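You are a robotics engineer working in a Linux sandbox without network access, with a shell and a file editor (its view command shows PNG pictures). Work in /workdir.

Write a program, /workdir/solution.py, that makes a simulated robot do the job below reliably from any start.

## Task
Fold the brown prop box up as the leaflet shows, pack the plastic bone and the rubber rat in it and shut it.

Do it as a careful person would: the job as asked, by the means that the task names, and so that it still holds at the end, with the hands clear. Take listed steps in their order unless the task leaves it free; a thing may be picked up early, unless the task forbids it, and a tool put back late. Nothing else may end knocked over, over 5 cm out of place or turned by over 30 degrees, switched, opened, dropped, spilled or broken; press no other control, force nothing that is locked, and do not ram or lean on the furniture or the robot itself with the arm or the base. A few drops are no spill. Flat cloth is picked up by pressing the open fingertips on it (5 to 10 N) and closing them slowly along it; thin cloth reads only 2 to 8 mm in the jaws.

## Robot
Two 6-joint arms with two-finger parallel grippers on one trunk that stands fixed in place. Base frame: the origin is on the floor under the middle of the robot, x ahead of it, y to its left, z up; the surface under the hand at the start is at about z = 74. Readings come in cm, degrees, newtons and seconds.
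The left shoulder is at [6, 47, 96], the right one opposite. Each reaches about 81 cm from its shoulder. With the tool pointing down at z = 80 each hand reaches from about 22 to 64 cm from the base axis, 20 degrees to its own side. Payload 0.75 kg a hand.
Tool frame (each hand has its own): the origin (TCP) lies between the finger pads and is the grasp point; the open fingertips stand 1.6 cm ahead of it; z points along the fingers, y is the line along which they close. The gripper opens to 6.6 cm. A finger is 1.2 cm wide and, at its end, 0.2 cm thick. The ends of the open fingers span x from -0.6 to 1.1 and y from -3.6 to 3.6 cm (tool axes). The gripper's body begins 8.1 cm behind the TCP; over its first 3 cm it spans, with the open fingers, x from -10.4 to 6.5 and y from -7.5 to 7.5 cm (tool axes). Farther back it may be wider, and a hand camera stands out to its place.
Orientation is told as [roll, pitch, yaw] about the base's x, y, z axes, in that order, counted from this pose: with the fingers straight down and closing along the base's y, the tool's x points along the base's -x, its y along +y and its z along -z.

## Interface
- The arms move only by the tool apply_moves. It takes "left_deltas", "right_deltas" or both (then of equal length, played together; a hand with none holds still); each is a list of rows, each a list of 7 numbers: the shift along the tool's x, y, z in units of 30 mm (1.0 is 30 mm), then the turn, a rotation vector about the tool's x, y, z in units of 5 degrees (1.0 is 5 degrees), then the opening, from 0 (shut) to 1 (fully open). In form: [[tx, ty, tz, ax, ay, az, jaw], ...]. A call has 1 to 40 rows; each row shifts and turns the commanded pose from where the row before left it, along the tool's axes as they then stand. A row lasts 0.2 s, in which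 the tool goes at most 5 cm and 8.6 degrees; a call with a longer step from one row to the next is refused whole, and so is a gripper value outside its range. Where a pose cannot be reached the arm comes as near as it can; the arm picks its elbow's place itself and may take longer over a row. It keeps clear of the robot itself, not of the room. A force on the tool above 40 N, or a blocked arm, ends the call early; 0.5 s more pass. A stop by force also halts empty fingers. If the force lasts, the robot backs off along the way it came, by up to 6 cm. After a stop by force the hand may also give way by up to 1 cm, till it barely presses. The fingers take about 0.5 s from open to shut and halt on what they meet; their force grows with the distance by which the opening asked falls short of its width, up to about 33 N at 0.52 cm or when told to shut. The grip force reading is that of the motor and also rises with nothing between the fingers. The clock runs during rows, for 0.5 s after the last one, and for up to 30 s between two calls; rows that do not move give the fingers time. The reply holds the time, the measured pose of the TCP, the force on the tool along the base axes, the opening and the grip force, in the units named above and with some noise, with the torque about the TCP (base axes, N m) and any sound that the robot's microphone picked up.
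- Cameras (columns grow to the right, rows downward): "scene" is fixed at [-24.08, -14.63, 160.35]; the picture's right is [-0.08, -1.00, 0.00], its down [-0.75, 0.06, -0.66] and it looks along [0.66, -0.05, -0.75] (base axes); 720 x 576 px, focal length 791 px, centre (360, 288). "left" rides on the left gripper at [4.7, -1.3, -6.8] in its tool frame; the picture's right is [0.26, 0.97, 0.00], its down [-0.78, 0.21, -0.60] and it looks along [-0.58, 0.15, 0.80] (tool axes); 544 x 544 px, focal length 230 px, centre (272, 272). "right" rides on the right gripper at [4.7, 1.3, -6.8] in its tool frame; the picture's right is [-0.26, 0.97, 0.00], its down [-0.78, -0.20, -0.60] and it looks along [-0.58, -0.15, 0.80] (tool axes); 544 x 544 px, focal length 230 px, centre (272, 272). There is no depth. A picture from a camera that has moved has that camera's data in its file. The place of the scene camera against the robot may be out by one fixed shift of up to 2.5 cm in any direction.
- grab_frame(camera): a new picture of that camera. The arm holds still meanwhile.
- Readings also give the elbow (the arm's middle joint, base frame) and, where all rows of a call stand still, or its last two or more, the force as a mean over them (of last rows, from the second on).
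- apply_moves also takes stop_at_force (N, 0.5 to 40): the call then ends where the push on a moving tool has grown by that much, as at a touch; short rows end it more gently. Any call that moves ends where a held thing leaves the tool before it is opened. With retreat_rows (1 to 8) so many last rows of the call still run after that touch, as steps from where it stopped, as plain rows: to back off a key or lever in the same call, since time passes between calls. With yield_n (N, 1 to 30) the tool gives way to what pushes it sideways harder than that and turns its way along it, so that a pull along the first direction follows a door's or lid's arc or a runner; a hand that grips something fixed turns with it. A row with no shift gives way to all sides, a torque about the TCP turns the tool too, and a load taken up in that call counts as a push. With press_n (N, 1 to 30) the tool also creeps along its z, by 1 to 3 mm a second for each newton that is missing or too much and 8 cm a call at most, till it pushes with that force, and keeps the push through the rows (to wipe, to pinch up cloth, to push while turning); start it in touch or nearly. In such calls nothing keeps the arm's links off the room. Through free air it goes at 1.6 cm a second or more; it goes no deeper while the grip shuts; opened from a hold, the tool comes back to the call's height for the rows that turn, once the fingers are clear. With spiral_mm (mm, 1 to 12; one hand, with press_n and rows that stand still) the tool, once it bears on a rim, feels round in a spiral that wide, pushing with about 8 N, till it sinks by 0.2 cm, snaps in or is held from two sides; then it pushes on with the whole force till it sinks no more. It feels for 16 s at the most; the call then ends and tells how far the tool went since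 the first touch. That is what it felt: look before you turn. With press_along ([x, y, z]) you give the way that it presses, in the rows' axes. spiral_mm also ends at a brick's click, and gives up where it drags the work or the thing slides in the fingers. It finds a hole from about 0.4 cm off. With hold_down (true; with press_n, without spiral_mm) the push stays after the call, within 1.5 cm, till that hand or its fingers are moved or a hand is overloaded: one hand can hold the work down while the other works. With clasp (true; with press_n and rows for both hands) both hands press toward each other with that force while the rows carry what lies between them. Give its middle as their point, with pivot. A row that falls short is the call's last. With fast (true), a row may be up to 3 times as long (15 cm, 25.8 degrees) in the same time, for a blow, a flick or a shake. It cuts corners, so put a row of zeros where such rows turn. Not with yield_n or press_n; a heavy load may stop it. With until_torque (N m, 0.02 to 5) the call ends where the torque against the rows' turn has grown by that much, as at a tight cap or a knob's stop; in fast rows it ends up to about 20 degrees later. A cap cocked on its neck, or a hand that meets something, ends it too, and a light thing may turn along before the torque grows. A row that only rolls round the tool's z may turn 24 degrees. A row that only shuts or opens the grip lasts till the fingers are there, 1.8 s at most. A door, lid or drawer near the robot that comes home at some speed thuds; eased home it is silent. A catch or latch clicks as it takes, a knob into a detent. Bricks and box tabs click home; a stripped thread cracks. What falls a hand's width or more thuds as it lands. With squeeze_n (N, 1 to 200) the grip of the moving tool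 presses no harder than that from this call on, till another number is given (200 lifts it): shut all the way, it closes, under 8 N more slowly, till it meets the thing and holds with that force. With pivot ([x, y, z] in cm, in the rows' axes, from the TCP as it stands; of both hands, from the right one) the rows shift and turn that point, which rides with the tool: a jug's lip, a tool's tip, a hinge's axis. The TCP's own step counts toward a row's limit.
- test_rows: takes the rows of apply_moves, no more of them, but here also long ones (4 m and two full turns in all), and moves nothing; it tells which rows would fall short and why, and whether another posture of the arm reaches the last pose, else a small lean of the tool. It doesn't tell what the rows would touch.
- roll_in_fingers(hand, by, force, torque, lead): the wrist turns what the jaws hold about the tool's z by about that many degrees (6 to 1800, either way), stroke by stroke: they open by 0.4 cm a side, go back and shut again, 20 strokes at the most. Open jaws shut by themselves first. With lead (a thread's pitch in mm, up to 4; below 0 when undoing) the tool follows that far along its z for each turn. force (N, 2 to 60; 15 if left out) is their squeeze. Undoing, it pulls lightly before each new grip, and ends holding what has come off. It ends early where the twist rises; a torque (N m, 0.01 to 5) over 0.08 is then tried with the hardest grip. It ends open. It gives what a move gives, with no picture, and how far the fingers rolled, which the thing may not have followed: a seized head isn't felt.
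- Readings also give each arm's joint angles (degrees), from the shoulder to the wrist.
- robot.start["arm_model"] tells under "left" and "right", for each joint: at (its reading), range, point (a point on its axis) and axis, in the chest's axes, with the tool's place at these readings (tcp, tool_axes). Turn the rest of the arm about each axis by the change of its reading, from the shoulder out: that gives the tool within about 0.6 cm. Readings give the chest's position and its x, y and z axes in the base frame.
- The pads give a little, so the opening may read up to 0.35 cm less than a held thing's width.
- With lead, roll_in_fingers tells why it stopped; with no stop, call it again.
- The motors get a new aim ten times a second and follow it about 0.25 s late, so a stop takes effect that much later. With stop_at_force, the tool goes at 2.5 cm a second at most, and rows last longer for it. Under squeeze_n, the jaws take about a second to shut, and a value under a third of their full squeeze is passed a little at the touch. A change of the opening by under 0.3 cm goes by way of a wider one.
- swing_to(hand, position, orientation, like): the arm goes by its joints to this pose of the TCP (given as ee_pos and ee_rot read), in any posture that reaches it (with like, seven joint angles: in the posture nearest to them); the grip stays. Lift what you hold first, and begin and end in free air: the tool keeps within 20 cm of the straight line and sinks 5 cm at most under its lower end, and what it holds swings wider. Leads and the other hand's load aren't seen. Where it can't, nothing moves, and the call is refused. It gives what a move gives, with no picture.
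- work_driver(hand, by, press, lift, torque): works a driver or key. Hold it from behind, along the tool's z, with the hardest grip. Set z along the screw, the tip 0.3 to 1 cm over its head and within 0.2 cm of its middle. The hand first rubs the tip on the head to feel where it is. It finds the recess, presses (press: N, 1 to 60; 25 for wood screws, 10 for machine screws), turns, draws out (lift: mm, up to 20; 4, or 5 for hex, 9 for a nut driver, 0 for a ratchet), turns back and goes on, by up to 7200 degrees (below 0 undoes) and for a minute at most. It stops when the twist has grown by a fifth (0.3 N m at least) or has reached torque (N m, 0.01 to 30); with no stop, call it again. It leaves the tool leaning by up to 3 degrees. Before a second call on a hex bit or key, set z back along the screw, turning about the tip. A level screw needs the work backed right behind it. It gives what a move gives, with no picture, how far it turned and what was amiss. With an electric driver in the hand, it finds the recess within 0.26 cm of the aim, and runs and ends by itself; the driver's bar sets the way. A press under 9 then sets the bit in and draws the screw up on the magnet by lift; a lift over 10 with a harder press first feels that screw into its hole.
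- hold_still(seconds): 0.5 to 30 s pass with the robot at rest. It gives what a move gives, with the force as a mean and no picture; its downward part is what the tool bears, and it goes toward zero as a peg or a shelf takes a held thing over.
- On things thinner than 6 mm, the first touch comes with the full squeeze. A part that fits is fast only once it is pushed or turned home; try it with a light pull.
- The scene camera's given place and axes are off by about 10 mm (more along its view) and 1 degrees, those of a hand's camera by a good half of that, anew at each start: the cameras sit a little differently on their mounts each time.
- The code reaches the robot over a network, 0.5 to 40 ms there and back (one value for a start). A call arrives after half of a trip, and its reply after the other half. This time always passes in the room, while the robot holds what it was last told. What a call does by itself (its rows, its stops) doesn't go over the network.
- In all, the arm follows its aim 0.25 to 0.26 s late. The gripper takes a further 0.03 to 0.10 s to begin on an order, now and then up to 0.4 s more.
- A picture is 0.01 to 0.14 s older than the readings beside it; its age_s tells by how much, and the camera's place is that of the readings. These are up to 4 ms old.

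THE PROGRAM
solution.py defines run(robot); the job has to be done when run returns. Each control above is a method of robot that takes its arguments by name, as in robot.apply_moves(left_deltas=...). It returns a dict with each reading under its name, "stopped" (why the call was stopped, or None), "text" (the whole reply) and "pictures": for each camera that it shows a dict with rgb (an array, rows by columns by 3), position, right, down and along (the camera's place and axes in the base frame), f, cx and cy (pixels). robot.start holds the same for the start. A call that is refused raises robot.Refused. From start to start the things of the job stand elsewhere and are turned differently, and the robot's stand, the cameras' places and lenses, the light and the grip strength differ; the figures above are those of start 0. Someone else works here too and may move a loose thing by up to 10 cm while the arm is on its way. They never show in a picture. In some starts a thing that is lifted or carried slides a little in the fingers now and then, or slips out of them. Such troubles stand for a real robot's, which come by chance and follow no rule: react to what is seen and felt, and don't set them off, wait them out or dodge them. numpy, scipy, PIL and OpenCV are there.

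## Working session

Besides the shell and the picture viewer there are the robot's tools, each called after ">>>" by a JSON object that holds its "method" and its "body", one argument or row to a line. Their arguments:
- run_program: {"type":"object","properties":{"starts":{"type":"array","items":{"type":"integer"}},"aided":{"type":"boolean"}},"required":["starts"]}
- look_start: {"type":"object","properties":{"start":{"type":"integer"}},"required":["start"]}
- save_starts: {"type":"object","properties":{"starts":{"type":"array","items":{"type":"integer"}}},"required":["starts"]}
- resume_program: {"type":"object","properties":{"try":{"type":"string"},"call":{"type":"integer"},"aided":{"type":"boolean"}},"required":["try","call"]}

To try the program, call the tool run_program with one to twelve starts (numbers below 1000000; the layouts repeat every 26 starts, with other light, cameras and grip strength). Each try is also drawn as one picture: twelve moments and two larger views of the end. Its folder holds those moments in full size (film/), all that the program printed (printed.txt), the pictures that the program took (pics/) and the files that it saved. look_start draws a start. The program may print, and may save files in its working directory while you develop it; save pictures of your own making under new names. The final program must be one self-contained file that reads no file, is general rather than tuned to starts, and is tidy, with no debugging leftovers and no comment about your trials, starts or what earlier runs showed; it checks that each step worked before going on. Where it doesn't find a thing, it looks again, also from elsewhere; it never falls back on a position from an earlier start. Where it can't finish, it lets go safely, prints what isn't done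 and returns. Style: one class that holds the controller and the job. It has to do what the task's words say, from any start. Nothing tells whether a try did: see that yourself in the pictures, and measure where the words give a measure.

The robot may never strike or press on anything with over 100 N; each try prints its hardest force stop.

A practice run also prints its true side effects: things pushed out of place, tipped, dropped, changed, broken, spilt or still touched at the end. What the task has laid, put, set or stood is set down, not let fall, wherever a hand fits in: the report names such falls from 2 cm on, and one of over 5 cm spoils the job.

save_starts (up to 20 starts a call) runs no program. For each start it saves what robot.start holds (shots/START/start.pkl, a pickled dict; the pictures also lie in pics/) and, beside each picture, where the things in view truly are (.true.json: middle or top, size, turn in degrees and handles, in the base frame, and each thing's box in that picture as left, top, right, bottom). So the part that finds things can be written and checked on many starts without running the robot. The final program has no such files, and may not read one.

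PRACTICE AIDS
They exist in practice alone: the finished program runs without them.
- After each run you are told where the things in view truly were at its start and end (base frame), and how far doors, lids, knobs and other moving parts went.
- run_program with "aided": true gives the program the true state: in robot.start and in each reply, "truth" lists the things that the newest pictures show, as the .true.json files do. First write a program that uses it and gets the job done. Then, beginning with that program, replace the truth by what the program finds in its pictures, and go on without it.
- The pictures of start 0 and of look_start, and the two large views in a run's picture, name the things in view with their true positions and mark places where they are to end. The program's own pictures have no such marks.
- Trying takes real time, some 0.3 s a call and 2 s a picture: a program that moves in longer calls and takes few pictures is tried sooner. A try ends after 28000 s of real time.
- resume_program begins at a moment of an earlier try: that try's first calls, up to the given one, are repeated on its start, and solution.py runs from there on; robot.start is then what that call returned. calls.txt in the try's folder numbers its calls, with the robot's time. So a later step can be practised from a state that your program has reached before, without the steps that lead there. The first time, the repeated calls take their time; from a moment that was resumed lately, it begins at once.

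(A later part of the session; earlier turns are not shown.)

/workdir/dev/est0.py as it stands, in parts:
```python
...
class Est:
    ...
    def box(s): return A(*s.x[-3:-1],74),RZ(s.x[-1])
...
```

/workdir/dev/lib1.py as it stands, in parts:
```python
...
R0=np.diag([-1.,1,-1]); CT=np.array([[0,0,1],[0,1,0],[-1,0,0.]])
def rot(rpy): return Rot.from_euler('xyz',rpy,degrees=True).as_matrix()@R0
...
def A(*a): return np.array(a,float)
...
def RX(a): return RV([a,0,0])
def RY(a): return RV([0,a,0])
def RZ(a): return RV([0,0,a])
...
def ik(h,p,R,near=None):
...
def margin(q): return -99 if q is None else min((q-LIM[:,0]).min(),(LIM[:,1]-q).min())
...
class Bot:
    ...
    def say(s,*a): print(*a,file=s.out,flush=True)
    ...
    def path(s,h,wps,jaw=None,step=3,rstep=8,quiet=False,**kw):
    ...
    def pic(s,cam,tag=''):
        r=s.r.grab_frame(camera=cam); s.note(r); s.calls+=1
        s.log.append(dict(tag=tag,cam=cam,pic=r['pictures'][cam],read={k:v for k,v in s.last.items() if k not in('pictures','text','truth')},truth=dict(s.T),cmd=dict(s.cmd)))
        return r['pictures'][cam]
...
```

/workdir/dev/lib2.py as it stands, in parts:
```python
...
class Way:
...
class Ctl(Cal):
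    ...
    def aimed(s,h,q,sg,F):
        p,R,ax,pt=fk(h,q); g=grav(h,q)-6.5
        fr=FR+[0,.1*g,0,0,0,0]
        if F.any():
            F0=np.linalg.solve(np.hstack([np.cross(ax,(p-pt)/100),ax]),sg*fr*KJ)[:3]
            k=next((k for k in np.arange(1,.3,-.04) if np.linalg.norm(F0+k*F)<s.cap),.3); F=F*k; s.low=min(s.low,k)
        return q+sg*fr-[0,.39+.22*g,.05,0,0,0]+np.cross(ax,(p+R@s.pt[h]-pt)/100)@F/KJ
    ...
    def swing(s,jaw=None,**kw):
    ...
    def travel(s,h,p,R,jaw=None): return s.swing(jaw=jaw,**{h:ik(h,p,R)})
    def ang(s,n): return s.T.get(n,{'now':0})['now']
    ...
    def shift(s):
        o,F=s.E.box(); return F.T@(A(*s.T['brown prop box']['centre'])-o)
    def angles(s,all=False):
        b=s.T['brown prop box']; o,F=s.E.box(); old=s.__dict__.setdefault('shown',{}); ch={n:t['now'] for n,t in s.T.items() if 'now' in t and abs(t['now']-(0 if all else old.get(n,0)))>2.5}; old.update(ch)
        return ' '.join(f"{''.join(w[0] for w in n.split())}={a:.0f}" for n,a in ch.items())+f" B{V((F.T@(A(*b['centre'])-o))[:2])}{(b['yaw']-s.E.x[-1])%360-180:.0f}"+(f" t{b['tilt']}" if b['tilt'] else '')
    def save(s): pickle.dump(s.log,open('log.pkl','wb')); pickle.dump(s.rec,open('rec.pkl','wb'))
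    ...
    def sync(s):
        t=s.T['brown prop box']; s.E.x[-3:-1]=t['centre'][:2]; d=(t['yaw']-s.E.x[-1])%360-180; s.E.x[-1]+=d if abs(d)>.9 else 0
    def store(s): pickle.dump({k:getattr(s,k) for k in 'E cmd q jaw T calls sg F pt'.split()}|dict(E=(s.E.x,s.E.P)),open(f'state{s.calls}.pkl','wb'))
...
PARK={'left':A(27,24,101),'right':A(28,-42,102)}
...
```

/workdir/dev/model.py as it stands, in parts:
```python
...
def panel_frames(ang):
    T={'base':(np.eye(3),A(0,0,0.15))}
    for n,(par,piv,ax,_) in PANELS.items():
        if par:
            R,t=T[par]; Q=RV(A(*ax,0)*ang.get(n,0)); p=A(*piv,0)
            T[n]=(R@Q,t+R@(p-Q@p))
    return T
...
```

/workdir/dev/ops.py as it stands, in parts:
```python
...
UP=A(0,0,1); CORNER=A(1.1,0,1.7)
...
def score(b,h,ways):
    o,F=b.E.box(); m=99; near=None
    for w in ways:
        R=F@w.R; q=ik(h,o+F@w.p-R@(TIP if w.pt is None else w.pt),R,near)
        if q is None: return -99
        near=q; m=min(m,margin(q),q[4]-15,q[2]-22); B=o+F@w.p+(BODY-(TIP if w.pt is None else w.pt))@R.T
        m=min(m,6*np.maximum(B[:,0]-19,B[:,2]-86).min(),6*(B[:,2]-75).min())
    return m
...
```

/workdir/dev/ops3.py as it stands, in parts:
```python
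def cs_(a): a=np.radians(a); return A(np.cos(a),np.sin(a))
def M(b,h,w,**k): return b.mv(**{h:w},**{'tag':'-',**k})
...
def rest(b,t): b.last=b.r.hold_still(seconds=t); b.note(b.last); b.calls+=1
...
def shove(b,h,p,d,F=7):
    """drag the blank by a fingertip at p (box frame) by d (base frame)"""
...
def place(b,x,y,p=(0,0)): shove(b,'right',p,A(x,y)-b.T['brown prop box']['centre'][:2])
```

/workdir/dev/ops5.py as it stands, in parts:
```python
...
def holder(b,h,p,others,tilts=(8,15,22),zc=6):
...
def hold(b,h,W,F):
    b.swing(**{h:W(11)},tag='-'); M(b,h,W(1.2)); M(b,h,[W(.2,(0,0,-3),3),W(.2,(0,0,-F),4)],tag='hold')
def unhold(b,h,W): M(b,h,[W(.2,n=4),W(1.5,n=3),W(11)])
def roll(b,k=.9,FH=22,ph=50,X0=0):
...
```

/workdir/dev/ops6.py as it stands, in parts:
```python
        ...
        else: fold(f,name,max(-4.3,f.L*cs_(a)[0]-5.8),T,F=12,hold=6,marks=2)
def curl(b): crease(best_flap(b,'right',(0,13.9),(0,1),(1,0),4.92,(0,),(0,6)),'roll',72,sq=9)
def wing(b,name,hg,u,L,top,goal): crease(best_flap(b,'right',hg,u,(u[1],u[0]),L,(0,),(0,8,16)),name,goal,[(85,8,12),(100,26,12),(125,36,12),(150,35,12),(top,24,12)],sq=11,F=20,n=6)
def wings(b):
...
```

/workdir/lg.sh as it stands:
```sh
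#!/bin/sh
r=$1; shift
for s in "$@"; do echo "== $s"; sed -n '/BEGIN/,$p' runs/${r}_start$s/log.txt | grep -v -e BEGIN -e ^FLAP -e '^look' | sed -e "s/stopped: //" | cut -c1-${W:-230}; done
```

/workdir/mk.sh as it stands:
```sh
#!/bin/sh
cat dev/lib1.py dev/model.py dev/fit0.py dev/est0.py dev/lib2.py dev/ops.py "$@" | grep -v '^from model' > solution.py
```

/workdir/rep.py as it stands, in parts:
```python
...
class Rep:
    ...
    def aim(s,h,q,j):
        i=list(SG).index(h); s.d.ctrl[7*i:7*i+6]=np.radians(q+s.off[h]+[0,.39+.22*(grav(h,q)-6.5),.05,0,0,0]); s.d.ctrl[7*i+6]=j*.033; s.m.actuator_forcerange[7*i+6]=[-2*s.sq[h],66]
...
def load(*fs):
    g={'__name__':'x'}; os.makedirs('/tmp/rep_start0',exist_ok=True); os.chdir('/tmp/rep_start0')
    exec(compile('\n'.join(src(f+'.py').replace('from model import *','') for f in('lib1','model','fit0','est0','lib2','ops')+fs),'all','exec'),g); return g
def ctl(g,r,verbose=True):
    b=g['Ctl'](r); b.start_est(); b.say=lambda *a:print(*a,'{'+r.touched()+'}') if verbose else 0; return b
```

```bash
cd /workdir; python3 - <<'E'
s=open('dev/lib2.py').read()
s=s.replace("k=next((k for k in np.arange(1,.3,-.04) if np.linalg.norm(F0+k*F)<s.cap),.3); F=F*k; s.low=min(s.low,k)",
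"ks=np.arange(1,.6,-.04); nn=np.linalg.norm(F0+ks[:,None]*F,axis=1); k=ks[np.argmax(nn<max(s.cap,nn.min()+1.5))]; F=F*k; s.low=min(s.low,k)")
open('dev/lib2.py','w').write(s)
s=open('dev/ops.py').read()
s=s.replace("near=q; m=min(m,margin(q),q[4]-15,q[2]-22);","near=q; m=min(m,margin(q),q[4]-15,(q[2]-52)*.7);")
open('dev/ops.py','w').write(s)
s=open('dev/ops6.py').read()
s=s.replace("4.92,(0,),(0,6)),'roll',72,sq=9)","4.92,(0,),(12,17)),'roll',72,sq=11,F=20)").replace("(0,),(0,8,16))","(0,),(12,18))")
open('dev/ops6.py','w').write(s)
E
cat > dev/e19.py <<'E'
def run(robot):
    b=Ctl(robot); b.load('/workdir/runs/025_start15/state222.pkl'); b.say('BEGIN'); b.cap=43
    try:
        place(b,41,-27); curl(b); b.pic('scene'); b.store()
        shove(b,'right',(0,3),A(38,-12)-b.T['brown prop box']['centre'][:2]); b.pic('scene'); b.store()
        roll(b)
    except RuntimeError as e: b.say(e)
    b.travel('right',PARK['right'],rot([0,0,0])); b.travel('left',PARK['left'],rot([0,0,-90])); b.pic('scene'); b.store(); b.save()
E
./mk.sh dev/ops3.py dev/ops4.py dev/ops5.py dev/ops6.py dev/e19.py
cat > r3.py <<'E'
from rep import *
g=load('ops3','ops4','ops5','ops6')
r=Rep((41,-27,-12),{'side':81,'ear':78},err=1); b=ctl(g,r); b.cap=43; g['curl'](b)
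g['shove'](b,'right',(0,3),A(38,-12)-b.T['brown prop box']['centre'][:2]); g['roll'](b)
E
python3 r3.py | cut -c1-250
```

```text
FLAP (0, 13.9) [ 0.  13.9  0. ] [-1. -0.  0.] 12 -1 1 {}
#7 roll [-0 ui-0.8 w-0.3,-1.1 44/48 d-0.7F(-2,3,27)g3 ] -> ls=81 rs=81 lfe=78 rfe=78 lbe=78 rbe=78 iw=14 B(0.5,-1.1)2 {rFmax:41 rF1/t:17 rF-1/fw:19 rF1/iw:15 rF-1/wt:23 rF-1/lfe:4 rF-1/iw:7}
#12 roll [15 ui-1.2 w-1.1,-1.1 61/67 d-0.9F(-1,3,26)g5 ] -> wt=6 iw=25 B(0.5,-1.4)3 {rF-1/fw:24 rF1/iw:13 rF-1/wt:20 rF-1/lfe:5 rF-1/iw:7}
#18 roll [30 ui-1.7 w-1.2,-1.2 85/89 d-1.2F(0,1,17)g2 shut 120 d-1.8F(1,-6,29)g0 ] -> wt=32 iw=37 B(0.6,-1.7)-1 {rFmax:40 rF-1/fw:34 rF1/iw:32 rF-1/lfe:12 rF-1/rfe:8 rF-1/wt:22 rF-1/iw:16}
#24 fold roll -4.1 69.4: 109:106F(19,13,3)g4d0.3z0.4 153:119F(3,3,1)g0d-1.8z0.2 -> wt=36 B(0.2,-2.8)0 {rF-1/fw:17 rF1/iw:12 rF-1/lfe:3}
#28 shove (0.0,3.0,0.0) (-6.2,21.7,0.0) 12  B(-5.1,20.7)3 {rF1/b:14 rF-1/b:10}
holder 2.4 {}
#31 hold r (0.0,-3.1,0.3) e(0.0,-0.1,0.1) F(-8,-8,36) w-0.0 |  B(0.0,0.0)0  {rF-1/b:24}
#32 roll -12 l (-0.1,18.8,11.4) e(-0.1,-0.1,-0.1) F(-16,11,10) w6.6 |  B(0.0,0.0)0  {rF-1/b:25}
#35 plough l (-0.1,11.1,2.8) e(-0.1,-0.2,0.0) F(-17,17,13) w6.6 | fw=5 B(0.0,0.0)0  {rF-1/b:26 lF1/t:21 lF1/wt:2}
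#36 f30 l (0.1,10.1,4.9) e(0.1,0.0,0.3) F(1,3,-14) w6.6 | fw=33 B(0.0,0.0)-0  {lF1/wt:4 rF-1/b:27 lF1/fw:4}
#37 f60 l (0.1,8.6,6.1) e(0.1,0.0,0.2) F(-18,24,9) w6.7 | lfe=82 rfe=82 fw=60 B(0.0,0.0)-0  {lF1/fw:8 rF-1/b:28}
#38 f92 l (0.2,6.6,6.6) e(0.2,0.1,0.3) F(-19,31,14) w6.6 | lfe=90 rfe=90 fw=87 B(0.1,-0.2)-0  {lF1/fw:13 rF-1/b:28 lFmax:40 lfe/wt:1 rfe/wt:1}
#39 vee110 l (0.4,6.7,4.6) e(0.4,0.0,0.6) F(-18,37,13) w4.0 | ls=84 rs=84 lfe=93 rfe=93 wt=51 iw=53 B(0.1,-0.4)-0  {lF1/fw:12 rF-1/b:28 lfe/wt:2 rfe/wt:2 lFmax:44 lF-1/iw:4 rF1/b:1 lfe/iw:2 rfe/iw:2}
#40 vee150 l (0.4,7.0,4.4) e(0.4,-0.4,2.0) F(-4,7,8) w3.8 | lfe=89 rfe=89 wt=55 iw=57 B(0.1,-0.4)-0 F stop row 1 {lF1/fw:14 lF-1/iw:6 rF1/b:1 rF-1/b:28 lfe/wt:2 lfe/iw:2 rfe/wt:2 rfe/iw:2 lFmax:47 lfe/fw:1 rfe/fw:1}
#41 vee180 l (0.5,7.5,4.1) e(0.5,-0.6,1.9) F(1,-2,7) w2.4 | ls=87 rs=87 wt=65 iw=70 B(0.1,-0.4)-0 F stop row 2 {lF1/fw:22 lF-1/iw:13 rF1/b:2 rF-1/b:31 lfe/fw:1 lfe/wt:3 lfe/iw:3 rfe/fw:1 rfe/wt:3 rfe/iw:3 lFmax:53}
#43 open l (0.6,8.0,4.0) e(0.6,0.2,-5.0) F(-8,12,6) w0.8 | ls=90 rs=90 wt=91 iw=91 B(0.1,-0.4)-0 F stop row 2 sound: click {lF1/fw:36 lF-1/iw:42 rF1/b:2 rF-1/b:31 lfe/fw:2 lfe/wt:7 lfe/iw:14 rfe/fw:2 rfe/wt:10 rfe/iw:14 lFmax:47}
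ls=90 rs=90 lfe=90 rfe=90 lbe=78 rbe=78 fw=89 wt=87 iw=90 B(0.1,-0.4)-0 {lF1/fw:19 lF-1/iw:17 rF1/b:1 rF-1/b:28 lfe/fw:2 lfe/wt:10 lfe/iw:2 rfe/wt:10 rfe/iw:2}
```

```bash
cd /workdir; cat > dev/ops7.py <<'E'
def BW(b,p,R,**k):
    o,F=b.E.box(); return Way(F.T@(A(*p)-o),F.T@R,**k)
def carry(b,h,name,to,yaw_to):
    t=b.T[name]; c=A(*t['centre'][:2],74); c2=A(*to,74); cand=[]; dy=(yaw_to-t['yaw']+90)%180-90
    for fl in(0,180):
        for lam in(-30,-15,0,15,30):
            for phi in(-24,-12,0,12,24):
                R=RZ(t['yaw']+fl)@RX(phi)@RY(lam)@R0; z=.55+abs(cs_(phi)[1])*1.6+.6*abs(cs_(lam)[1])
                W=lambda p,dz,R,j,z=z:BW(b,p+UP*(z+dz),R,jaw=j,pt=A(.25,0,1.65)); R2=RZ(dy)@R
                ws=[W(c,9,R,.55),W(c,0,R,.55),W(c,0,R,0),W(c,8,R,0),W(c2,8,R2,0),W(c2,0,R2,0),W(c2,0,R2,.55),W(c2,9,R2,.55)]
                cand.append((min(5,score(b,h,ws))-.04*abs(phi)-.02*abs(lam),ws))
    sc,ws=max(cand,key=lambda x:x[0]); b.swing(**{h:ws[0]},tag=f'carry {sc:.0f}'); M(b,h,ws[1]); ws[2].n=6; M(b,h,ws[2],squeeze_n=15,tag='grip'); M(b,h,ws[3:6],step=3); ws[6].n=4; M(b,h,ws[6:],tag='put')
def roll(b,k=.9,FH=22,ph=28,X0=0):
    b.sync(); h='left'; t0=b.ang('roll')
    def mk(fl,lam):
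        def way(y,z,phi,w=6.59,cmd=None,F=(0,0),n=None):
            c=A(0,-cs_(phi)[0],cs_(phi)[1]); up=A(0,cs_(phi)[1],cs_(phi)[0]); l=lam; up=up*cs_(l)[0]-A(cs_(l)[1],0,0)
            return Way(A(X0,y,z+.6*cs_(l)[1]*cs_(phi)[0])+c*w/2,aim(-up,c*fl),F=(0,*F),jaw=np.clip((w if cmd is None else cmd)/6.59,0,1),pt=A(.25,0,1.65),n=n)
        return way
    KEY=lambda w:[w(18,6,ph),w(15,.3,ph),w(8.8,3.5,ph),w(8.8,2,0,1),w(8.8,9,0,3)]
    sc,w=max([(min(8,score(b,h,KEY(w)))-lam*.1-3*(w(9,2,0).R[0,0]<0),w) for fl in(1,-1) for lam in(0,6,12) for w in[mk(fl,lam)]],key=lambda x:x[0])
    W=holder(b,'right',(0,-4,0),KEY(w),tilts=(15,22,28)); hold(b,'right',W,FH); b.sync()
    def on(f,a,**kw):
        p=A(8.67,.15)+a*cs_(f)+.15*cs_(f-90); Mo=k*min(f,14+.4*(f-14)); return w(p[0],max(p[1],.25),ph,F=Mo/a*cs_(f+90)+[-2*(f<30),0],**kw)
    b.swing(left=w(18,9,ph),tag=f'roll {sc:.0f}'); b.pic(h); b.sync()
    M(b,h,[w(17.5,5,ph),w(16,1,ph)]); M(b,h,[w(15.3,.1,ph,F=(0,-3),n=3),w(14,.1,ph,F=(-1,-3),n=3),w(13.4,.15,ph,F=(-3,0),n=3)],tag='plough')
    for fs in((10,20,30),(45,60),(75,85,92)): M(b,h,[on(f,np.interp(f,[0,30,90],[4.7,4.3,3.8]),n=2) for f in fs],tag=f'f{fs[-1]}')
    rest(b,5); b.pic('scene'); b.store(); d=b.shift(); out=[]
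    def vee(t,z,l,sq=0):
        T=panel_frames({'front wall':90,'wall top':t/2,'inner wall':t/2})['inner wall']; q=(T[0]@[0,14.24+l,-.15]+T[1])[1:]-[8.82,z]
        phi=max(0,np.degrees(np.arctan2(q[1],-q[0]))); ww=min(6.59,np.hypot(*q) if phi>0 else -q[0])
        return w(8.82+d[1],z,phi,ww,ww-sq,F=(-k*np.interp(t,[100,150],[9,2]),-np.interp(t,[100,150],[0,4])),n=2)
    M(b,h,[vee(t,3.6,3.4) for t in(t0-5,t0+10,100,110)],squeeze_n=33,tag='vee110')
    M(b,h,[vee(t,np.interp(t,[110,150],[3.6,2.2]),3.4) for t in(120,130,140,150)],tag='vee150')
    M(b,h,[vee(t,2.0,3.4,s) for t,s in((160,.1),(170,.2),(180,.5),(180,1),(180,1))],tag='vee180')
    rest(b,3); b.say(b.last['text'][-300:])
    M(b,h,[w(8.82+d[1],2,0,1,0,n=3),w(9.6+d[1],2,0,3,n=4),w(9.6+d[1],9,0,3)],tag='open'); b.swing(left=w(14,14,20,3),tag='-'); unhold(b,'right',W); b.pic('left'); b.say(b.angles(True))
def turn_to(b,x,y,yaw):
    """drag by the lid end, then by the base"""
    for k in range(2):
        b.sync(); o,F=b.E.box(); tgt=lambda p:(A(x,y,74)+RZ(yaw)@A(*p,0)-o-F@A(*p,0))[:2]
        if abs((b.E.x[-1]-yaw+180)%360-180)>6:
            p=(0,-27); d=(RZ((yaw-b.E.x[-1]+180)%360-180)@F@A(0,-27-2,0)-F@A(0,-27-2,0))[:2]; shove(b,'right',p,d); o,F=b.E.box()
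        if np.linalg.norm(o[:2]-[x,y])>1.2: shove(b,'right',(0,-5),A(x,y)-o[:2])
E
cat > r3.py <<'E'
from rep import *
g=load('ops3','ops4','ops5','ops6','ops7')
r=Rep((36.5,-7,8),{'side':81,'ear':78,'wall top':36,'inner wall':38},err=1); b=ctl(g,r); b.cap=43; b.store=lambda:0
g['roll'](b)
E
python3 r3.py | cut -c1-250
```

```text
holder 2.2 {}
#3 hold r (0.0,-3.9,0.4) e(0.0,0.1,0.2) F(-17,-12,37) w-0.0 | ls=81 rs=81 lfe=78 rfe=78 lbe=78 rbe=78 wt=36 iw=38 B(0.0,0.0)-0  {rFmax:42 rF-1/b:24}
#4 roll 4 l (-0.1,15.0,10.6) e(-0.1,-0.1,0.0) F(-12,17,10) w6.6 |  B(0.0,0.0)0  {rF-1/b:23}
#7 plough l (0.2,10.7,1.7) e(0.2,0.2,0.0) F(-11,24,13) w6.6 | fw=5 B(0.0,0.0)0  {rF-1/b:23 lF-1/t:35 lF-1/iw:2 lF-1/wt:4}
#8 f30 l (0.3,9.8,3.8) e(0.3,0.3,0.1) F(1,3,-13) w6.6 | fw=30 B(0.0,-0.1)-0  {lF-1/wt:6 lF-1/iw:1 rF-1/b:24}
#9 f60 l (0.3,7.9,5.5) e(0.3,0.0,0.3) F(-11,27,8) w6.7 | lfe=82 rfe=82 fw=60 B(0.0,-0.1)-0  {lF-1/wt:6 rF-1/b:24 lF-1/fw:7}
#10 f92 l (0.4,5.7,6.0) e(0.4,-0.1,0.5) F(-12,34,13) w6.7 | lfe=92 rfe=92 fw=89 B(0.1,-0.2)-0  {lF-1/fw:12 rF-1/b:26 lFmax:39 lfe/wt:1 rfe/wt:1}Traceback (most recent call last):
  File "/workdir/r3.py", line 4, in <module>
    g['roll'](b)
    ~~~~~~~~~^^^
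  File "all", line 703, in roll
  File "all", line 460, in M
  File "all", line 364, in mv
  File "all", line 343, in solve
RuntimeError: no reach left [0.   6.6  5.28] [-50.38  35.28 101.43 -76.3   21.66 190.01]
```

```bash
cd /workdir; sed -i 's/w(8.8,3.5,ph),w(8.8,2,0,1),w(8.8,9,0,3)\]/w(8.8,3.5,ph),w(8.8,3.6,34,6),w(8.8,3.6,15,4),w(8.8,2,0,1),w(8.8,9,0,3)]/; s/-3\*(w(9,2,0).R\[0,0\]<0)//' dev/ops7.py; python3 r3.py | cut -c1-250
```

```text
holder 2.2 {}
#3 hold r (0.0,-3.9,0.4) e(0.0,0.1,0.2) F(-17,-12,37) w-0.0 | ls=81 rs=81 lfe=78 rfe=78 lbe=78 rbe=78 wt=36 iw=38 B(0.0,0.0)-0  {rFmax:42 rF-1/b:24}
#4 roll 4 l (-0.1,15.0,10.6) e(-0.1,-0.1,0.0) F(-12,17,10) w6.6 |  B(0.0,0.0)0  {rF-1/b:23}
#7 plough l (0.2,10.7,1.7) e(0.2,0.2,0.0) F(-11,24,13) w6.6 | fw=5 B(0.0,0.0)0  {rF-1/b:23 lF-1/t:35 lF-1/iw:2 lF-1/wt:4}
#8 f30 l (0.3,9.8,3.8) e(0.3,0.3,0.1) F(1,3,-13) w6.6 | fw=30 B(0.0,-0.1)-0  {lF-1/wt:6 lF-1/iw:1 rF-1/b:24}
#9 f60 l (0.3,7.9,5.5) e(0.3,0.0,0.3) F(-11,27,8) w6.7 | lfe=82 rfe=82 fw=60 B(0.0,-0.1)-0  {lF-1/wt:6 rF-1/b:24 lF-1/fw:7}
#10 f92 l (0.4,5.7,6.0) e(0.4,-0.1,0.5) F(-12,34,13) w6.7 | lfe=92 rfe=92 fw=89 B(0.1,-0.2)-0  {lF-1/fw:12 rF-1/b:26 lFmax:39 lfe/wt:1 rfe/wt:1}Traceback (most recent call last):
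  File "/workdir/r3.py", line 4, in <module>
    g['roll'](b)
    ~~~~~~~~~^^^
  File "all", line 703, in roll
  File "all", line 460, in M
  File "all", line 364, in mv
  File "all", line 343, in solve
RuntimeError: no reach left [0.   6.6  5.28] [-50.38  35.28 101.43 -76.3   21.66 190.01]
```

```bash
cd /workdir; cat > /tmp/t.py <<'E'
import sys; sys.path.insert(0,'/workdir')
from rep import *
g=load('ops3','ops4','ops5','ops6','ops7'); aim,cs_=g['aim'],g['cs_']
for pose in((36.5,-7,8),(37,-10,-10)):
 F=RZ(pose[2]); o=A(*pose[:2],74)
 for fl in(1,-1):
  for lam in(-8,0,10):
    out=''
    for y,z,phi,w in((15,.3,28,6.59),(8.8,3.5,28,6.59),(8.8,3.6,40,6),(8.8,3.6,15,4),(8.8,2,0,1)):
        c=A(0,-cs_(phi)[0],cs_(phi)[1]); up=A(0,cs_(phi)[1],cs_(phi)[0]); up=up*cs_(lam)[0]-A(cs_(lam)[1],0,0); R=F@aim(-up,c*fl); q=ik('left',o+F@(A(0,y,z)+c*w/2)-R@A(.25,0,1.65),R); out+=g['V'](q[2:],0)+' '
    print(pose,fl,lam,out)
E
python3 /tmp/t.py
```

```text
(36.5, -7, 8) 1 -8 (99,-44,33,163) (84,-34,41,146) (95,-61,33,176) (73,-18,54,130) (58,-7,72,120) 
(36.5, -7, 8) 1 0 (104,-41,23,157) (88,-26,31,138) (99,-64,22,177) (78,-9,47,122) (64,0,65,114) 
(36.5, -7, 8) 1 10 (108,-20,10,134) (93,-5,21,115) (104,-71,8,-179) (83,6,39,107) (70,11,59,105) 
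(36.5, -7, 8) -1 -8 (98,-44,34,-17) (83,-34,41,-33) (94,-61,33,-4) (72,-18,55,-50) (57,-7,72,-60) 
(36.5, -7, 8) -1 0 (103,-40,23,-22) (88,-26,32,-42) (99,-63,22,-3) (77,-9,47,-58) (63,0,66,-65) 
(36.5, -7, 8) -1 10 (107,-21,11,-45) (92,-5,22,-63) (103,-70,8,0) (82,5,40,-72) (69,11,59,-74) Traceback (most recent call last):
  File "/tmp/t.py", line 10, in <module>
    c=A(0,-cs_(phi)[0],cs_(phi)[1]); up=A(0,cs_(phi)[1],cs_(phi)[0]); up=up*cs_(lam)[0]-A(cs_(lam)[1],0,0); R=F@aim(-up,c*fl); q=ik('left',o+F@(A(0,y,z)+c*w/2)-R@A(.25,0,1.65),R); out+=g['V'](q[2:],0)+' '
                                                                                                                                                                                                ~^^^^
TypeError: 'NoneType' object is not subscriptable
```

```bash
cd /workdir; sed -i 's/(min(8,score(b,h,KEY(w)))-lam\*.1,w) for fl in(1,-1)/(min(8,score(b,h,KEY(w)))-lam*.1,w) for fl in(-1,)/; s/phi=max(0,np.degrees(np.arctan2(q\[1\],-q\[0\])));/phi=np.clip(np.degrees(np.arctan2(q[1],-q[0])),0,ph);/' dev/ops7.py; python3 r3.py | cut -c1-250 | tail -n +6
```

```text
#9 f60 l (0.4,7.9,5.5) e(0.4,0.0,0.4) F(-11,28,9) w6.7 | lfe=82 rfe=82 fw=61 B(0.0,-0.1)-0  {lF1/wt:6 rF-1/b:24 lF1/fw:7}
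#10 f92 l (0.4,5.7,6.0) e(0.4,-0.1,0.5) F(-12,34,13) w6.7 | lfe=92 rfe=92 fw=89 B(0.1,-0.2)-0  {lF1/fw:12 rF-1/b:25 lFmax:39 lfe/wt:1 rfe/wt:1}
#13 vee110 l (0.5,6.5,4.2) e(0.5,0.1,0.2) F(-12,32,10) w4.9 | ls=84 rs=84 lfe=87 rfe=87 fw=76 wt=43 iw=66 B(0.2,-0.8)-0  {lF1/fw:46 rF-1/b:31 lfe/fw:1 lfe/wt:1 rfe/fw:1 rfe/wt:1 lFmax:42 lF-1/iw:30 lfe/iw:3 rfe/iw:3}
#14 vee150 l (0.5,6.4,3.6) e(0.5,-0.7,1.3) F(-14,30,19) w4.7 | fw=79 iw=74 B(0.2,-0.8)-0  {lF1/fw:40 lF-1/iw:34 rF-1/b:25 lfe/fw:2 lfe/iw:7 rfe/fw:2 rfe/iw:7 lF1/wt:3 lFmax:42}
#15 vee180 l (0.3,6.7,3.1) e(0.3,-1.2,1.1) F(13,-27,-2) w4.4 | ls=90 rs=90 iw=82 B(0.2,-0.6)-0  {lF1/fw:29 lF1/wt:4 lF-1/iw:37 rF-1/b:24 lfe/fw:4 lfe/iw:12 rfe/fw:4 rfe/iw:12 lFmax:45}
clock: 0 {lF1/fw:28 lF1/wt:3 lF-1/iw:36 rF-1/b:21 lfe/fw:1 lfe/iw:8 rfe/fw:1 rfe/iw:8}
#17 open l (0.1,7.7,9.3) e(0.1,-0.1,0.3) F(2,-4,-8) w3.0 | ls=81 rs=81 lfe=80 rfe=80 fw=52 wt=37 iw=52 B(0.0,-0.3)0  {lF1/fw:31 lF1/wt:3 lF-1/iw:37 rF-1/b:34 lfe/fw:4 lfe/iw:16 rfe/fw:4 rfe/iw:16 lfe/wt:4 rfe/wt:4}
ls=81 rs=81 lfe=80 rfe=80 lbe=78 rbe=78 fw=52 wt=37 iw=52 B(0.0,-0.3)0 {rF-1/b:25}
```

```bash
cd /workdir; sed -i 's/FH=22,ph=28/FH=20,ph=38/; s/vee(t,3.6,3.4) for t in(t0-5/vee(t,np.interp(t,[80,110],[4.2,3.6]),3.4) for t in(t0-15,t0-5/; s/\[4.7,4.3,3.8\]/[4.7,4.3,4.0]/' dev/ops7.py; python3 r3.py | cut -c1-250 | tail -n +4
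```

```text
#7 plough l (0.1,10.8,2.2) e(0.1,0.0,0.0) F(-10,19,13) w6.6 | fw=5 B(0.0,0.0)0  {rF-1/b:21 lF1/t:28 lF1/wt:3}
#8 f30 l (0.2,10.0,4.3) e(0.2,0.1,0.1) F(0,3,-15) w6.6 | fw=30 B(0.0,-0.1)-0  {lF1/wt:5 rF-1/b:22 lF1/fw:2}
#9 f60 l (0.2,8.3,5.9) e(0.2,0.0,0.2) F(-12,25,9) w6.7 | lfe=82 rfe=82 fw=59 B(0.1,-0.1)-0  {lF1/fw:7 lF1/wt:3 rF-1/b:22}
#10 f92 l (0.3,6.1,6.5) e(0.3,0.0,0.3) F(-11,31,13) w6.7 | lfe=90 rfe=90 fw=87 B(0.1,-0.3)-0  {lF1/fw:12 rF-1/b:24 lfe/wt:1 rfe/wt:1}
#13 vee110 l (0.2,6.3,4.5) e(0.2,-0.1,0.5) F(-15,36,13) w4.1 | ls=84 rs=84 lfe=94 rfe=94 wt=50 iw=53 B(0.1,-0.5)-0  {lF1/fw:11 rF-1/b:25 lfe/wt:2 rfe/wt:2 lFmax:41 lF-1/iw:4 lfe/iw:2 rfe/iw:2}
#14 vee150 l (0.2,6.8,4.2) e(0.2,-0.3,1.9) F(-2,7,7) w3.6 | lfe=89 rfe=89 wt=57 iw=60 B(0.1,-0.5)-0 F stop row 3 {lF1/fw:13 lF-1/iw:6 rF-1/b:22 lfe/wt:2 lfe/iw:3 rfe/wt:2 rfe/iw:3 lFmax:47 lfe/fw:1 rfe/fw:1}
#15 vee180 l (0.3,7.3,3.9) e(0.3,-0.6,1.9) F(-1,4,8) w2.2 | ls=88 rs=88 wt=69 iw=71 B(0.1,-0.6)-0 F stop row 2 {lF1/fw:23 lF-1/iw:14 rF-1/b:22 lfe/fw:1 lfe/wt:5 lfe/iw:3 rfe/fw:1 rfe/wt:5 rfe/iw:3 lFmax:52}
clock: 0 {lF1/fw:14 lF-1/iw:12 rF-1/b:21 lfe/wt:1 lfe/iw:1 rfe/wt:1 rfe/iw:1}
#17 open l (0.0,7.5,9.3) e(0.0,-0.2,0.3) F(2,-4,-8) w3.0 | wt=87 iw=90 B(0.2,-0.6)-0 sound: click {lF1/fw:39 lF-1/iw:29 rF-1/b:24 lfe/fw:6 lfe/wt:11 lfe/iw:5 rfe/fw:6 rfe/wt:21 rfe/iw:6}
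ls=90 rs=90 lfe=90 rfe=90 lbe=78 rbe=78 fw=89 wt=87 iw=90 B(0.2,-0.6)-0 {rF-1/b:21 lfe/fw:1 lfe/wt:5 rfe/fw:1 rfe/wt:5 lfe/iw:1 rfe/iw:1}
```

```bash
cd /workdir; python3 - <<'E'
s=open('dev/ops7.py').read()
a=s.index("    def vee("); e=s.index("def turn_to")
s=s[:a]+'''    def vee(t,phi,l=3.3,sq=0,dy=0,F=0,n=2):
        T=panel_frames({'front wall':90,'wall top':t/2,'inner wall':t/2})['inner wall']; q=(T[0]@[0,14.24+l,-.15]+T[1])[1:]
        ww=min(6.59,(8.82-q[0])/cs_(phi)[0]); z=min(4.2,q[1]-ww*cs_(phi)[1])
        return w(8.82+d[1]+dy,z,phi,ww,ww-sq,F=(-k*F,-np.interp(t,[100,150],[0,4])),n=n)
    M(b,h,[vee(t,p,F=8) for t,p in((t0-15,ph),(t0-5,ph),(85,28),(100,18))],squeeze_n=33,tag='vee100')
    M(b,h,[vee(t,18,F=F) for t,F in((110,8),(120,7),(130,5),(140,3),(147,2))],tag='vee147')
    unhold(b,'right',W); b.swing(right=ik('right',PARK['right'],rot([0,0,0])),tag='free')
    M(b,h,[vee(t,p,sq=s,dy=dy) for t,p,s,dy in((150,12,0,2.3),(156,6,.1,4.6),(164,0,.1,7))],tag='vee164')
    M(b,h,[vee(t,0,sq=s,dy=7) for t,s in((172,.2),(180,.5),(180,1),(180,1))],tag='vee180')
    rest(b,3); b.say(b.last['text'][-200:])
    y=15.82+d[1]; M(b,h,[w(y,1.8,0,1,0,n=3),w(y+1,1.8,0,3,n=4),w(y+1,9,0,3)],tag='open'); b.pic('left'); b.say(b.angles(True))
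'''+s[e:]
open('dev/ops7.py','w').write(s)
E
python3 r3.py | cut -c1-250 | tail -n +7
```

```text
#10 f92 l (0.3,6.1,6.5) e(0.3,0.0,0.3) F(-11,31,13) w6.7 | lfe=90 rfe=90 fw=87 B(0.1,-0.3)-0  {lF1/fw:12 rF-1/b:24 lfe/wt:1 rfe/wt:1}
#13 vee100 l (0.2,6.4,4.7) e(0.2,0.0,0.3) F(-12,32,10) w4.2 | lfe=93 rfe=93 wt=47 iw=50 B(0.1,-0.5)-0  {lF1/fw:10 rF-1/b:25 lfe/wt:2 rfe/wt:2 lF-1/iw:3 lfe/iw:2 rfe/iw:2}
#14 vee147 l (0.4,6.9,3.0) e(0.4,-0.1,0.9) F(-3,9,23) w3.0 | ls=87 rs=87 lfe=89 rfe=89 wt=66 iw=69 B(0.1,-0.6)-0  {lF1/fw:17 lF-1/iw:11 rF-1/b:23 lfe/wt:3 lfe/iw:6 rfe/wt:3 rfe/iw:6 lfe/fw:2 rfe/fw:2}
#16 free r (-12.5,-33.8,26.2) e(0.0,-0.1,-0.2) F(22,2,3) w0.0 | wt=70 B(0.1,-0.7)-0  {lF1/fw:14 lF-1/iw:9 rF-1/b:21 lfe/fw:2 lfe/wt:2 lfe/iw:3 rfe/fw:2 rfe/wt:2 rfe/iw:3 rFmax:38}
#17 vee164 l (-0.1,14.1,2.3) e(-0.1,-0.4,0.3) F(11,-23,-5) w1.9 | wt=79 iw=82 B(-0.4,6.2)-1  {lF1/fw:10 lF-1/iw:11 lfe/fw:3 lfe/iw:7 rfe/fw:3 rfe/iw:7 lfe/wt:6 rfe/wt:6}
#18 vee180 l (0.0,14.7,1.9) e(0.0,-0.2,0.2) F(11,-22,-4) w0.8 | ls=90 rs=90 wt=89 iw=92 B(-0.4,6.3)-1 sound: click {lF1/fw:32 lF-1/iw:34 lfe/fw:1 lfe/wt:8 lfe/iw:11 rfe/fw:1 rfe/wt:8 rfe/iw:11}
clock: 0 {lF1/fw:33 lF-1/iw:33 lfe/fw:1 lfe/wt:9 lfe/iw:12 rfe/fw:1 rfe/wt:4 rfe/iw:12}
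#20 open l (0.1,14.9,9.1) e(0.1,0.0,0.1) F(1,-4,-10) w3.0 |  B(-0.3,6.6)-1  {lF1/fw:33 lF-1/iw:33 lfe/fw:2 lfe/wt:9 lfe/iw:11 rfe/fw:2 rfe/wt:9 rfe/iw:11}
ls=90 rs=90 lfe=90 rfe=90 lbe=78 rbe=78 fw=89 wt=87 iw=90 B(-0.3,6.6)-1 {}
```

```bash
cd /workdir; cat > dev/e19.py <<'E'
def run(robot):
    b=Ctl(robot); b.load('/workdir/runs/025_start15/state222.pkl'); b.say('BEGIN'); b.cap=43
    try:
        place(b,41,-27); curl(b); b.pic('scene'); b.store()
        carry(b,'right','plastic bone',(55,-14),90)
        turn_to(b,36.5,-7,8); b.pic('scene'); b.store()
        roll(b)
    except RuntimeError as e: b.say(e)
    b.travel('right',PARK['right'],rot([0,0,0])); b.travel('left',PARK['left'],rot([0,0,-90])); b.pic('scene'); b.store(); b.save()
E
./mk.sh dev/ops3.py dev/ops4.py dev/ops5.py dev/ops6.py dev/ops7.py dev/e19.py
cat > r3.py <<'E'
from rep import *
g=load('ops3','ops4','ops5','ops6','ops7')
r=Rep((41,-32,-12),{'side':81,'ear':78,'wall top':36,'inner wall':38},err=1); b=ctl(g,r); b.cap=43; b.store=lambda:0
b.T['plastic bone']=dict(centre=[35.2,7.5,75.2],yaw=-18); g['carry'](b,'right','plastic bone',(55,-14),90); g['turn_to'](b,36.5,-7,8); print(b.E.x[-3:])
E
python3 r3.py | cut -c1-200
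```

```text
#1 carry 4 r (-14.2,37.5,9.8) e(-0.2,0.1,-0.4) F(-9,-28,5) w3.6 | ls=81 rs=81 lfe=78 rfe=78 lbe=78 rbe=78 wt=36 iw=38 B(0.0,0.0)-0  {}
#3 grip r (-14.0,37.4,1.1) e(-0.1,0.0,-0.1) F(-3,-6,9) w0.0 |  B(0.0,0.0)-0  {}
#5 put r (10.3,20.6,10.7) e(0.3,-0.1,0.5) F(3,3,-9) w3.6 |  B(0.0,0.0)-0  {}
#9 shove (0.0,-27.0,0.0) (10.1,1.8,0.0) 2  B(5.4,1.4)9 {rF1/l:15 rF-1/l:9}
#13 shove (0.0,-5.0,0.0) (-11.2,24.3,0.0) 14  B(-9.9,23.3)1 {rF-1/b:18}
#17 shove (0.0,-27.0,0.0) (4.9,0.4,0.0) 5  B(2.5,0.6)4 {rF1/l:13 rF-1/l:8}
#21 shove (0.0,-5.0,0.0) (-3.7,0.8,0.0) 14  B(-3.0,0.5)0 {rF-1/b:13}
[ 37.24  -7.21 362.53]
```

>>> {"method": "resume_program", "body": {
  "try": "025_start15",
  "call": 222,
  "aided": true
}}

```text
start 15: the program ran to its end; ended at 1031 s after 87 calls; force stops 0; side effects: none; picture: runs/027_start15/film.png
truly, at the start (base frame, cm): brown prop box middle [40.5, -20.6, 74.1], turned 171.0 degrees; plastic bone middle [35.2, 7.5, 75.2], turned -18.0 degrees; brown prop box inside top [40.4, -20.7, 74.3], turned 171.0 degrees; rubber rat middle [54.8, 8.9, 75.3], turned -136.0 degrees; brown prop box right side middle [30.0, -18.8, 74.1], turned to 0.0 degrees (shut 90.0, open 0.0); brown prop box right front ear middle [31.8, -7.7, 74.1], turned to -0.0 degrees (shut 90.0, open 0.0); brown prop box front wall middle [42.3, -9.6, 74.1], turned to -0.0 degrees (shut 90.0, open 0.0); brown prop box wall top middle [42.7, -6.8, 74.1], turned to -0.0 degrees (shut 90.0, open 0.0); brown prop box right back ear middle [28.2, -29.8, 74.1], turned to 0.0 degrees (shut 90.0, open 0.0); brown prop box inner wall middle [43.2, -4.1, 74.1], turned to 0.0 degrees (shut 90.0, open 0.0); brown prop box back wall middle [38.6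, -31.5, 74.1], turned to -0.0 degrees (shut 90.0, open 0.0); brown prop box left side middle [50.9, -22.3, 74.1], turned to 0.0 degrees (shut 90.0, open 0.0); brown prop box left front ear middle [52.8, -11.2, 74.1], turned to -0.0 degrees (shut 90.0, open 0.0); brown prop box left back ear middle [49.1, -33.2, 74.1], turned to 0.0 degrees (shut 90.0, open 0.0); brown prop box right lid wing middle [27.4, -40.8, 74.1], turned to 0.0 degrees (shut 90.0, open 0.0); brown prop box lid middle [36.9, -42.0, 74.1], turned to 0.0 degrees (shut 90.0, open 0.0)
truly, at the end (base frame, cm): brown prop box middle [36.4, -0.9, 74.1], turned -170.0 degrees; plastic bone middle [55.0, -14.5, 75.2], turned -92.0 degrees; brown prop box inside top [36.5, -1.0, 74.3], turned -170.0 degrees; rubber rat middle [54.8, 8.9, 75.3], turned -136.0 degrees; brown prop box wall top middle [34.5, 10.1, 78.8], turned to 6.1 degrees (shut 90.0, open 0.0); brown prop box inner wall middle [34.9, 8.0, 80.2], turned to 86.3 degrees (shut 90.0, open 0.0); brown prop box right front ear middle [28.9, 6.0, 77.5], turned to 94.0 degrees (shut 90.0, open 0.0); brown prop box front wall middle [34.7, 8.8, 76.3], turned to 61.9 degrees (shut 90.0, open 0.0); brown prop box lid flap middle [42.1, -32.2, 74.2], turned to 0.1 degrees (shut 90.0, open 0.0); brown prop box right lid wing middle [30.9, -24.3, 74.2], turned to 0.1 degrees (shut 90.0, open 0.0); brown prop box lid middle [40.3, -22.3, 74.1], turned to 0.0 degrees (shut 90.0, open 0.0); brown prop box right side middle [27.6, -2.5, 76.5], turned to 69.7 degrees (shut 90.0, open 0.0); brown prop box left side middle [45.3, 0.7, 76.5], turned to 69.2 degrees (shut 90.0, open 0.0); brown prop box right back ear middle [31.6, -10.8, 77.4], turned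 to 76.5 degrees (shut 90.0, open 0.0); brown prop box left lid wing middle [49.8, -20.9, 74.2], turned to 0.2 degrees (shut 90.0, open 0.0); brown prop box back wall middle [38.4, -11.8, 74.1], turned to -0.0 degrees (shut 90.0, open 0.0)
truly, parts that move: brown prop box right side turns from 90 (shut) to 0 (open) degrees: 0 at the start, 0 to 79.7 on the way, 69.7 at the end; brown prop box right front ear turns from 90 (shut) to 0 (open) degrees: -0 at the start, -0 to 157.6 on the way, 94 at the end; brown prop box front wall turns from 90 (shut) to 0 (open) degrees: -0 at the start, -1 to 106.6 on the way, 61.9 at the end; brown prop box wall top turns from 90 (shut) to 0 (open) degrees: -0 at the start, -0 to 15.2 on the way, 6.1 at the end; brown prop box right back ear turns from 90 (shut) to 0 (open) degrees: 0 at the start, 0 to 77 on the way, 76.5 at the end; brown prop box inner wall turns from 90 (shut) to 0 (open) degrees: 0 at the start, -1.4 to 145.6 on the way, 86.3 at the end; brown prop box back wall turns from 90 (shut) to 0 (open) degrees: -0 at the start, -1.6 to 0.2 on the way, -0 at the end; brown prop box left side turns from 90 (shut) to 0 (open) degrees: 0 at the start, 0 to 92 on the way, 69.2 at the end
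```

```bash
cd /workdir; W=230 ./lg.sh 027 15; ls runs/027_start15/*.pkl
```

```text
== 15
#226 shove (0.0,0.0,0.0) (-1.4,3.0,0.0) 12 rs=80 rfe=77 rbe=77 ls=85 lfe=79 lbe=78 B(-1.0,2.5)1
  !231 r (-0.3,15.1,1.6) e(-0.4,-0.2,-0.6) F(-5,-5,1) w4.5 stopped in row 13 (right): the held thing left the tool
#233 roll [0 ui-0.8 w0.2,-0.9 1/49 d-0.7F(-5,-5,1)g0 ] -> wt=3 B(0.9,-0.8)2
#238 roll [2 ui-0.8 w-0.6,-1.5 9/50 d-1.0F(0,2,30)g0 ] -> iw=6 B(0.9,-1.5)3
#243 roll [8 ui-1.1 w-1.1,-1.5 22/59 d-1.2F(-2,2,30)g0 ] -> iw=16 B(1.3,-1.6)4
#248 roll [19 ui-1.3 w-1.1,-1.2 58/72 d-1.3F(-5,1,29)g0 ] -> iw=21 B(1.2,-1.7)4
  !251 r (-0.1,14.5,2.1) e(-0.1,0.3,0.3) F(1,-1,4) w3.7 stopped in row 15 (right): the held thing left the tool
#253 roll [24 ui-1.5 w-1.2,-1.2 62/80 d-1.5F(1,-1,4)g0 ] -> iw=24 B(1.1,-2.2)4
  !256 r (-0.2,14.2,2.0) e(-0.2,0.0,0.2) F(1,1,3) w3.5 stopped in row 16 (right): the held thing left the tool
#258 roll [26 ui-1.5 w-1.0,-1.2 69/83 d-1.7F(1,1,3)g0 ] -> iw=30 B(1.2,-2.3)3
#264 roll [33 ui-1.8 w-1.1,-1.3 106/95 d-0.3F(-4,4,19)g0 shut 124 d-0.4F(-20,7,24)g0 ] -> wt=6 iw=62 B(0.7,-1.6)2
#270 fold roll -4.0 68.2: 108:117F(7,4,15)g0d0.1z-0.1 153:159F(10,2,2)g0d-0.3z-0.0 -> iw=86 B(0.1,-0.7)0
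#272 carry 4 r (-5.9,48.4,9.8) e(0.1,-0.2,-0.4) F(-13,-17,3) w3.6 |  B(0.1,-0.7)0 
#274 grip r (-6.2,48.7,0.9) e(-0.2,0.1,-0.3) F(-1,0,5) w1.5 |  B(0.1,-0.7)0 
#276 put r (10.8,24.4,10.5) e(0.2,-0.2,0.3) F(-1,-2,-8) w3.7 |  B(0.1,-0.7)0 
#280 shove (0.0,-5.0,0.0) (-6.8,34.8,0.0) 14  B(-5.4,32.6)3
#284 shove (0.0,-5.0,0.0) (-1.3,2.3,0.0) 14  B(-0.8,1.9)0
holder 2.2
#288 hold r (0.2,-3.9,0.1) e(0.2,0.1,-0.1) F(2,-1,25) w0.0 |  B(0.1,0.1)0 
#289 roll 1 l (0.0,15.5,11.1) e(0.0,0.1,0.1) F(0,-2,6) w6.6 |  B(0.0,0.0)0 
#292 plough l (-0.1,11.3,2.0) e(-0.1,0.5,-0.2) F(-12,31,16) w6.6 |  B(0.0,0.0)0 
#293 f30 l (0.2,10.7,3.7) e(0.2,0.8,-0.5) F(0,18,-4) w6.6 | fw=19 B(0.1,-0.3)0 
#294 f60 l (0.3,7.6,7.2) e(0.3,-0.7,1.5) F(-2,16,7) w6.6 | rfe=84 fw=68 ls=81 lfe=85 B(0.2,-0.4)0 
#295 f92 l (0.0,5.3,7.5) e(-0.1,-0.8,1.3) F(-3,18,8) w6.6 | rfe=105 fw=93 iw=83 lfe=108 B(0.2,-0.4)0 
#298 vee100 l (-0.2,5.7,5.5) e(-0.2,-0.8,1.1) F(-6,22,7) w4.2 | rs=75 rfe=120 fw=96 iw=73 ls=73 lfe=116 B(0.2,-0.4)0 
#299 vee147 l (-0.1,5.7,4.6) e(-0.2,-1.5,2.5) F(2,-10,20) w3.0 | rs=66 rfe=150 fw=107 ls=66 lfe=150 B(0.2,-0.4)0 
#301 free r (-15.0,-32.2,25.5) e(0.0,0.1,-0.7) F(11,1,3) w0.0 | rfe=153 lfe=153 B(0.2,-0.4)0 
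#302 vee164 l (0.2,12.8,5.1) e(0.1,-1.7,3.1) F(3,-15,13) w2.1 | iw=80 B(0.6,6.6)-1 
#303 vee180 l (0.3,13.1,5.3) e(0.3,-1.9,3.6) F(3,-14,21) w0.3 | rfe=158 iw=76 lfe=158 B(0.6,6.3)-1 
 82.0, 12.5]
right_elbow: [-0.92, -48.5, 125.79]
chest position: [-0.03, -0.0, 96.02]
chest axes: [[1.0, 0.0, 0.0003], [0.0, 1.0, 0.0001], [-0.0003, -0.0001, 1.0]]
stops so far: 1, the hardest at 41 N
#305 open l (0.1,15.0,9.3) e(0.1,0.0,0.3) F(0,0,-9) w3.0 | rs=70 rfe=94 fw=62 iw=86 ls=69 lfe=94 B(0.4,6.3)-1 
rs=70 rfe=94 fw=62 wt=6 rbe=76 iw=86 ls=69 lfe=94 lbe=78 B(0.4,6.3)-1
#307  r (-15.4,-32.4,25.5) e(-0.4,-0.1,-0.6) F(4,-2,-6) w0.0 |  B(0.4,6.3)-1 
#308  l (-4.5,32.4,25.3) e(-0.1,0.0,-0.2) F(5,-10,1) w3.0 |  B(0.4,6.3)-1 
runs/027_start15/log.pkl
runs/027_start15/rec.pkl
runs/027_start15/state271.pkl
runs/027_start15/state285.pkl
runs/027_start15/state297.pkl
runs/027_start15/state309.pkl
```

```bash
cd /workdir; for s in 15 41; do grep -h -e 'fold' -e 'lift' runs/020_start$s/log.txt | cut -c1-260; done; ls runs/027_start15/pics | tail -8; python3 - <<'E'
import cv2,glob
fs=sorted(glob.glob('/workdir/runs/027_start15/pics/*.png'))
a=cv2.imread([f for f in fs if 'left' in f][-1]); b=cv2.imread([f for f in fs if 'scene' in f][-1])[130:402,180:452]
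cv2.imwrite('/workdir/v/a.png',cv2.hconcat([a,cv2.resize(b,(544,544),interpolation=cv2.INTER_CUBIC)]))
E
```

```text
#49 lift left side [0 w-1.6,-1.8 0 d-1.3F(6,4,18)g0k0.3] [0 w-0.2,-1.8 9 d-0.4F(0,-3,19)g0k0.3] [9 w-0.2,-1.1 52 d-0.7F(4,1,20)g9k0.4] [22 w-1.1,-1.2 66 d-0.7F(6,5,19)g9k0.7] [31 w-1.3,-1.4 79 d-0.5F(5,3,20)g7k0.8] shut 125 d-0.4F(-2,-5,3)g3 -> ls=72 B(-0.9,0.
#57 fold left side -4.4 71.8: 96:98F(9,11,2)g0d0.1z-0.1 124:126F(7,3,20)g0d0.0z0.0 153:140F(0,-8,11)g6d-0.4z0.4 -> ls=84 B(-0.6,0.0)1
#65 fold left side -4.8 83.6: 103:105F(9,11,4)g0d0.0z-0.1 128:124F(4,-4,23)g0d0.0z0.1 153:142F(0,-5,14)g6d-0.3z0.4 -> lfe=-3 lbe=-3 B(-0.5,-0.2)0
#90 lift right side [0 w0.9,-0.3 0 d0.0F(5,3,5)g0] [0 w-0.4,-0.9 47 d-0.0F(-12,-11,23)g8] [19 w-0.1,-0.9 67 d0.1F(-12,-14,23)g8] [32 w-0.2,-1.2 80 d0.2F(-14,-13,22)g8] shut 80 d-0.2F(1,0,5)g12 -> rs=70 B(0.3,0.3)-1
#98 fold right side -4.2 69.7: 94:95F(-10,-14,20)g0d0.2z-0.1 124:120F(-12,-12,28)g0d0.2z0.0 153:141F(4,6,14)g8k0.9d-0.3z0.2 -> rs=85 rfe=-4 rbe=-4 B(0.5,0.2)0
#106 fold right side -4.8 84.9: 104:105F(-13,-13,18)g0d0.2z-0.1 129:124F(-13,-10,24)g0k1.0d0.1z-0.0 153:143F(5,6,12)g6k0.9d-0.5z0.2 -> rfe=-6 rbe=-7 B(0.6,0.2)0
lift left side [0 w-1.6,-1.7 0 d-1.2F(4,4,15)g0k0.3] [0 w-1.5,-1.7 0 d-1.1F(7,5,14)g0k0.4] [0 w-1.5,-1.7 0 d-1.1F(5,3,13)g0k0.7] [0 w-1.4,-1.8 0 d-1.1F(3,2,15)g0k0.9] [1 w-1.6,-1.8 0 d-1.1F(4,4,12)g0]
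lift right side [0 w0.5,-1.3 0 d0.0F(0,1,5)g0] [0 w0.4,-1.1 0 d0.0F(-3,-7,5)g0] [0 w0.5,-1.2 0 d-0.6F(0,1,6)g0] [0 w-0.4,-1.7 3 d-0.2F(-8,-9,15)g0] [3 w-0.1,-1.1 54 d0.0F(-14,-11,20)g6]
344_left.json
344_left.png
351_scene.json
351_scene.png
360_left.json
360_left.png
363_scene.json
363_scene.png
```

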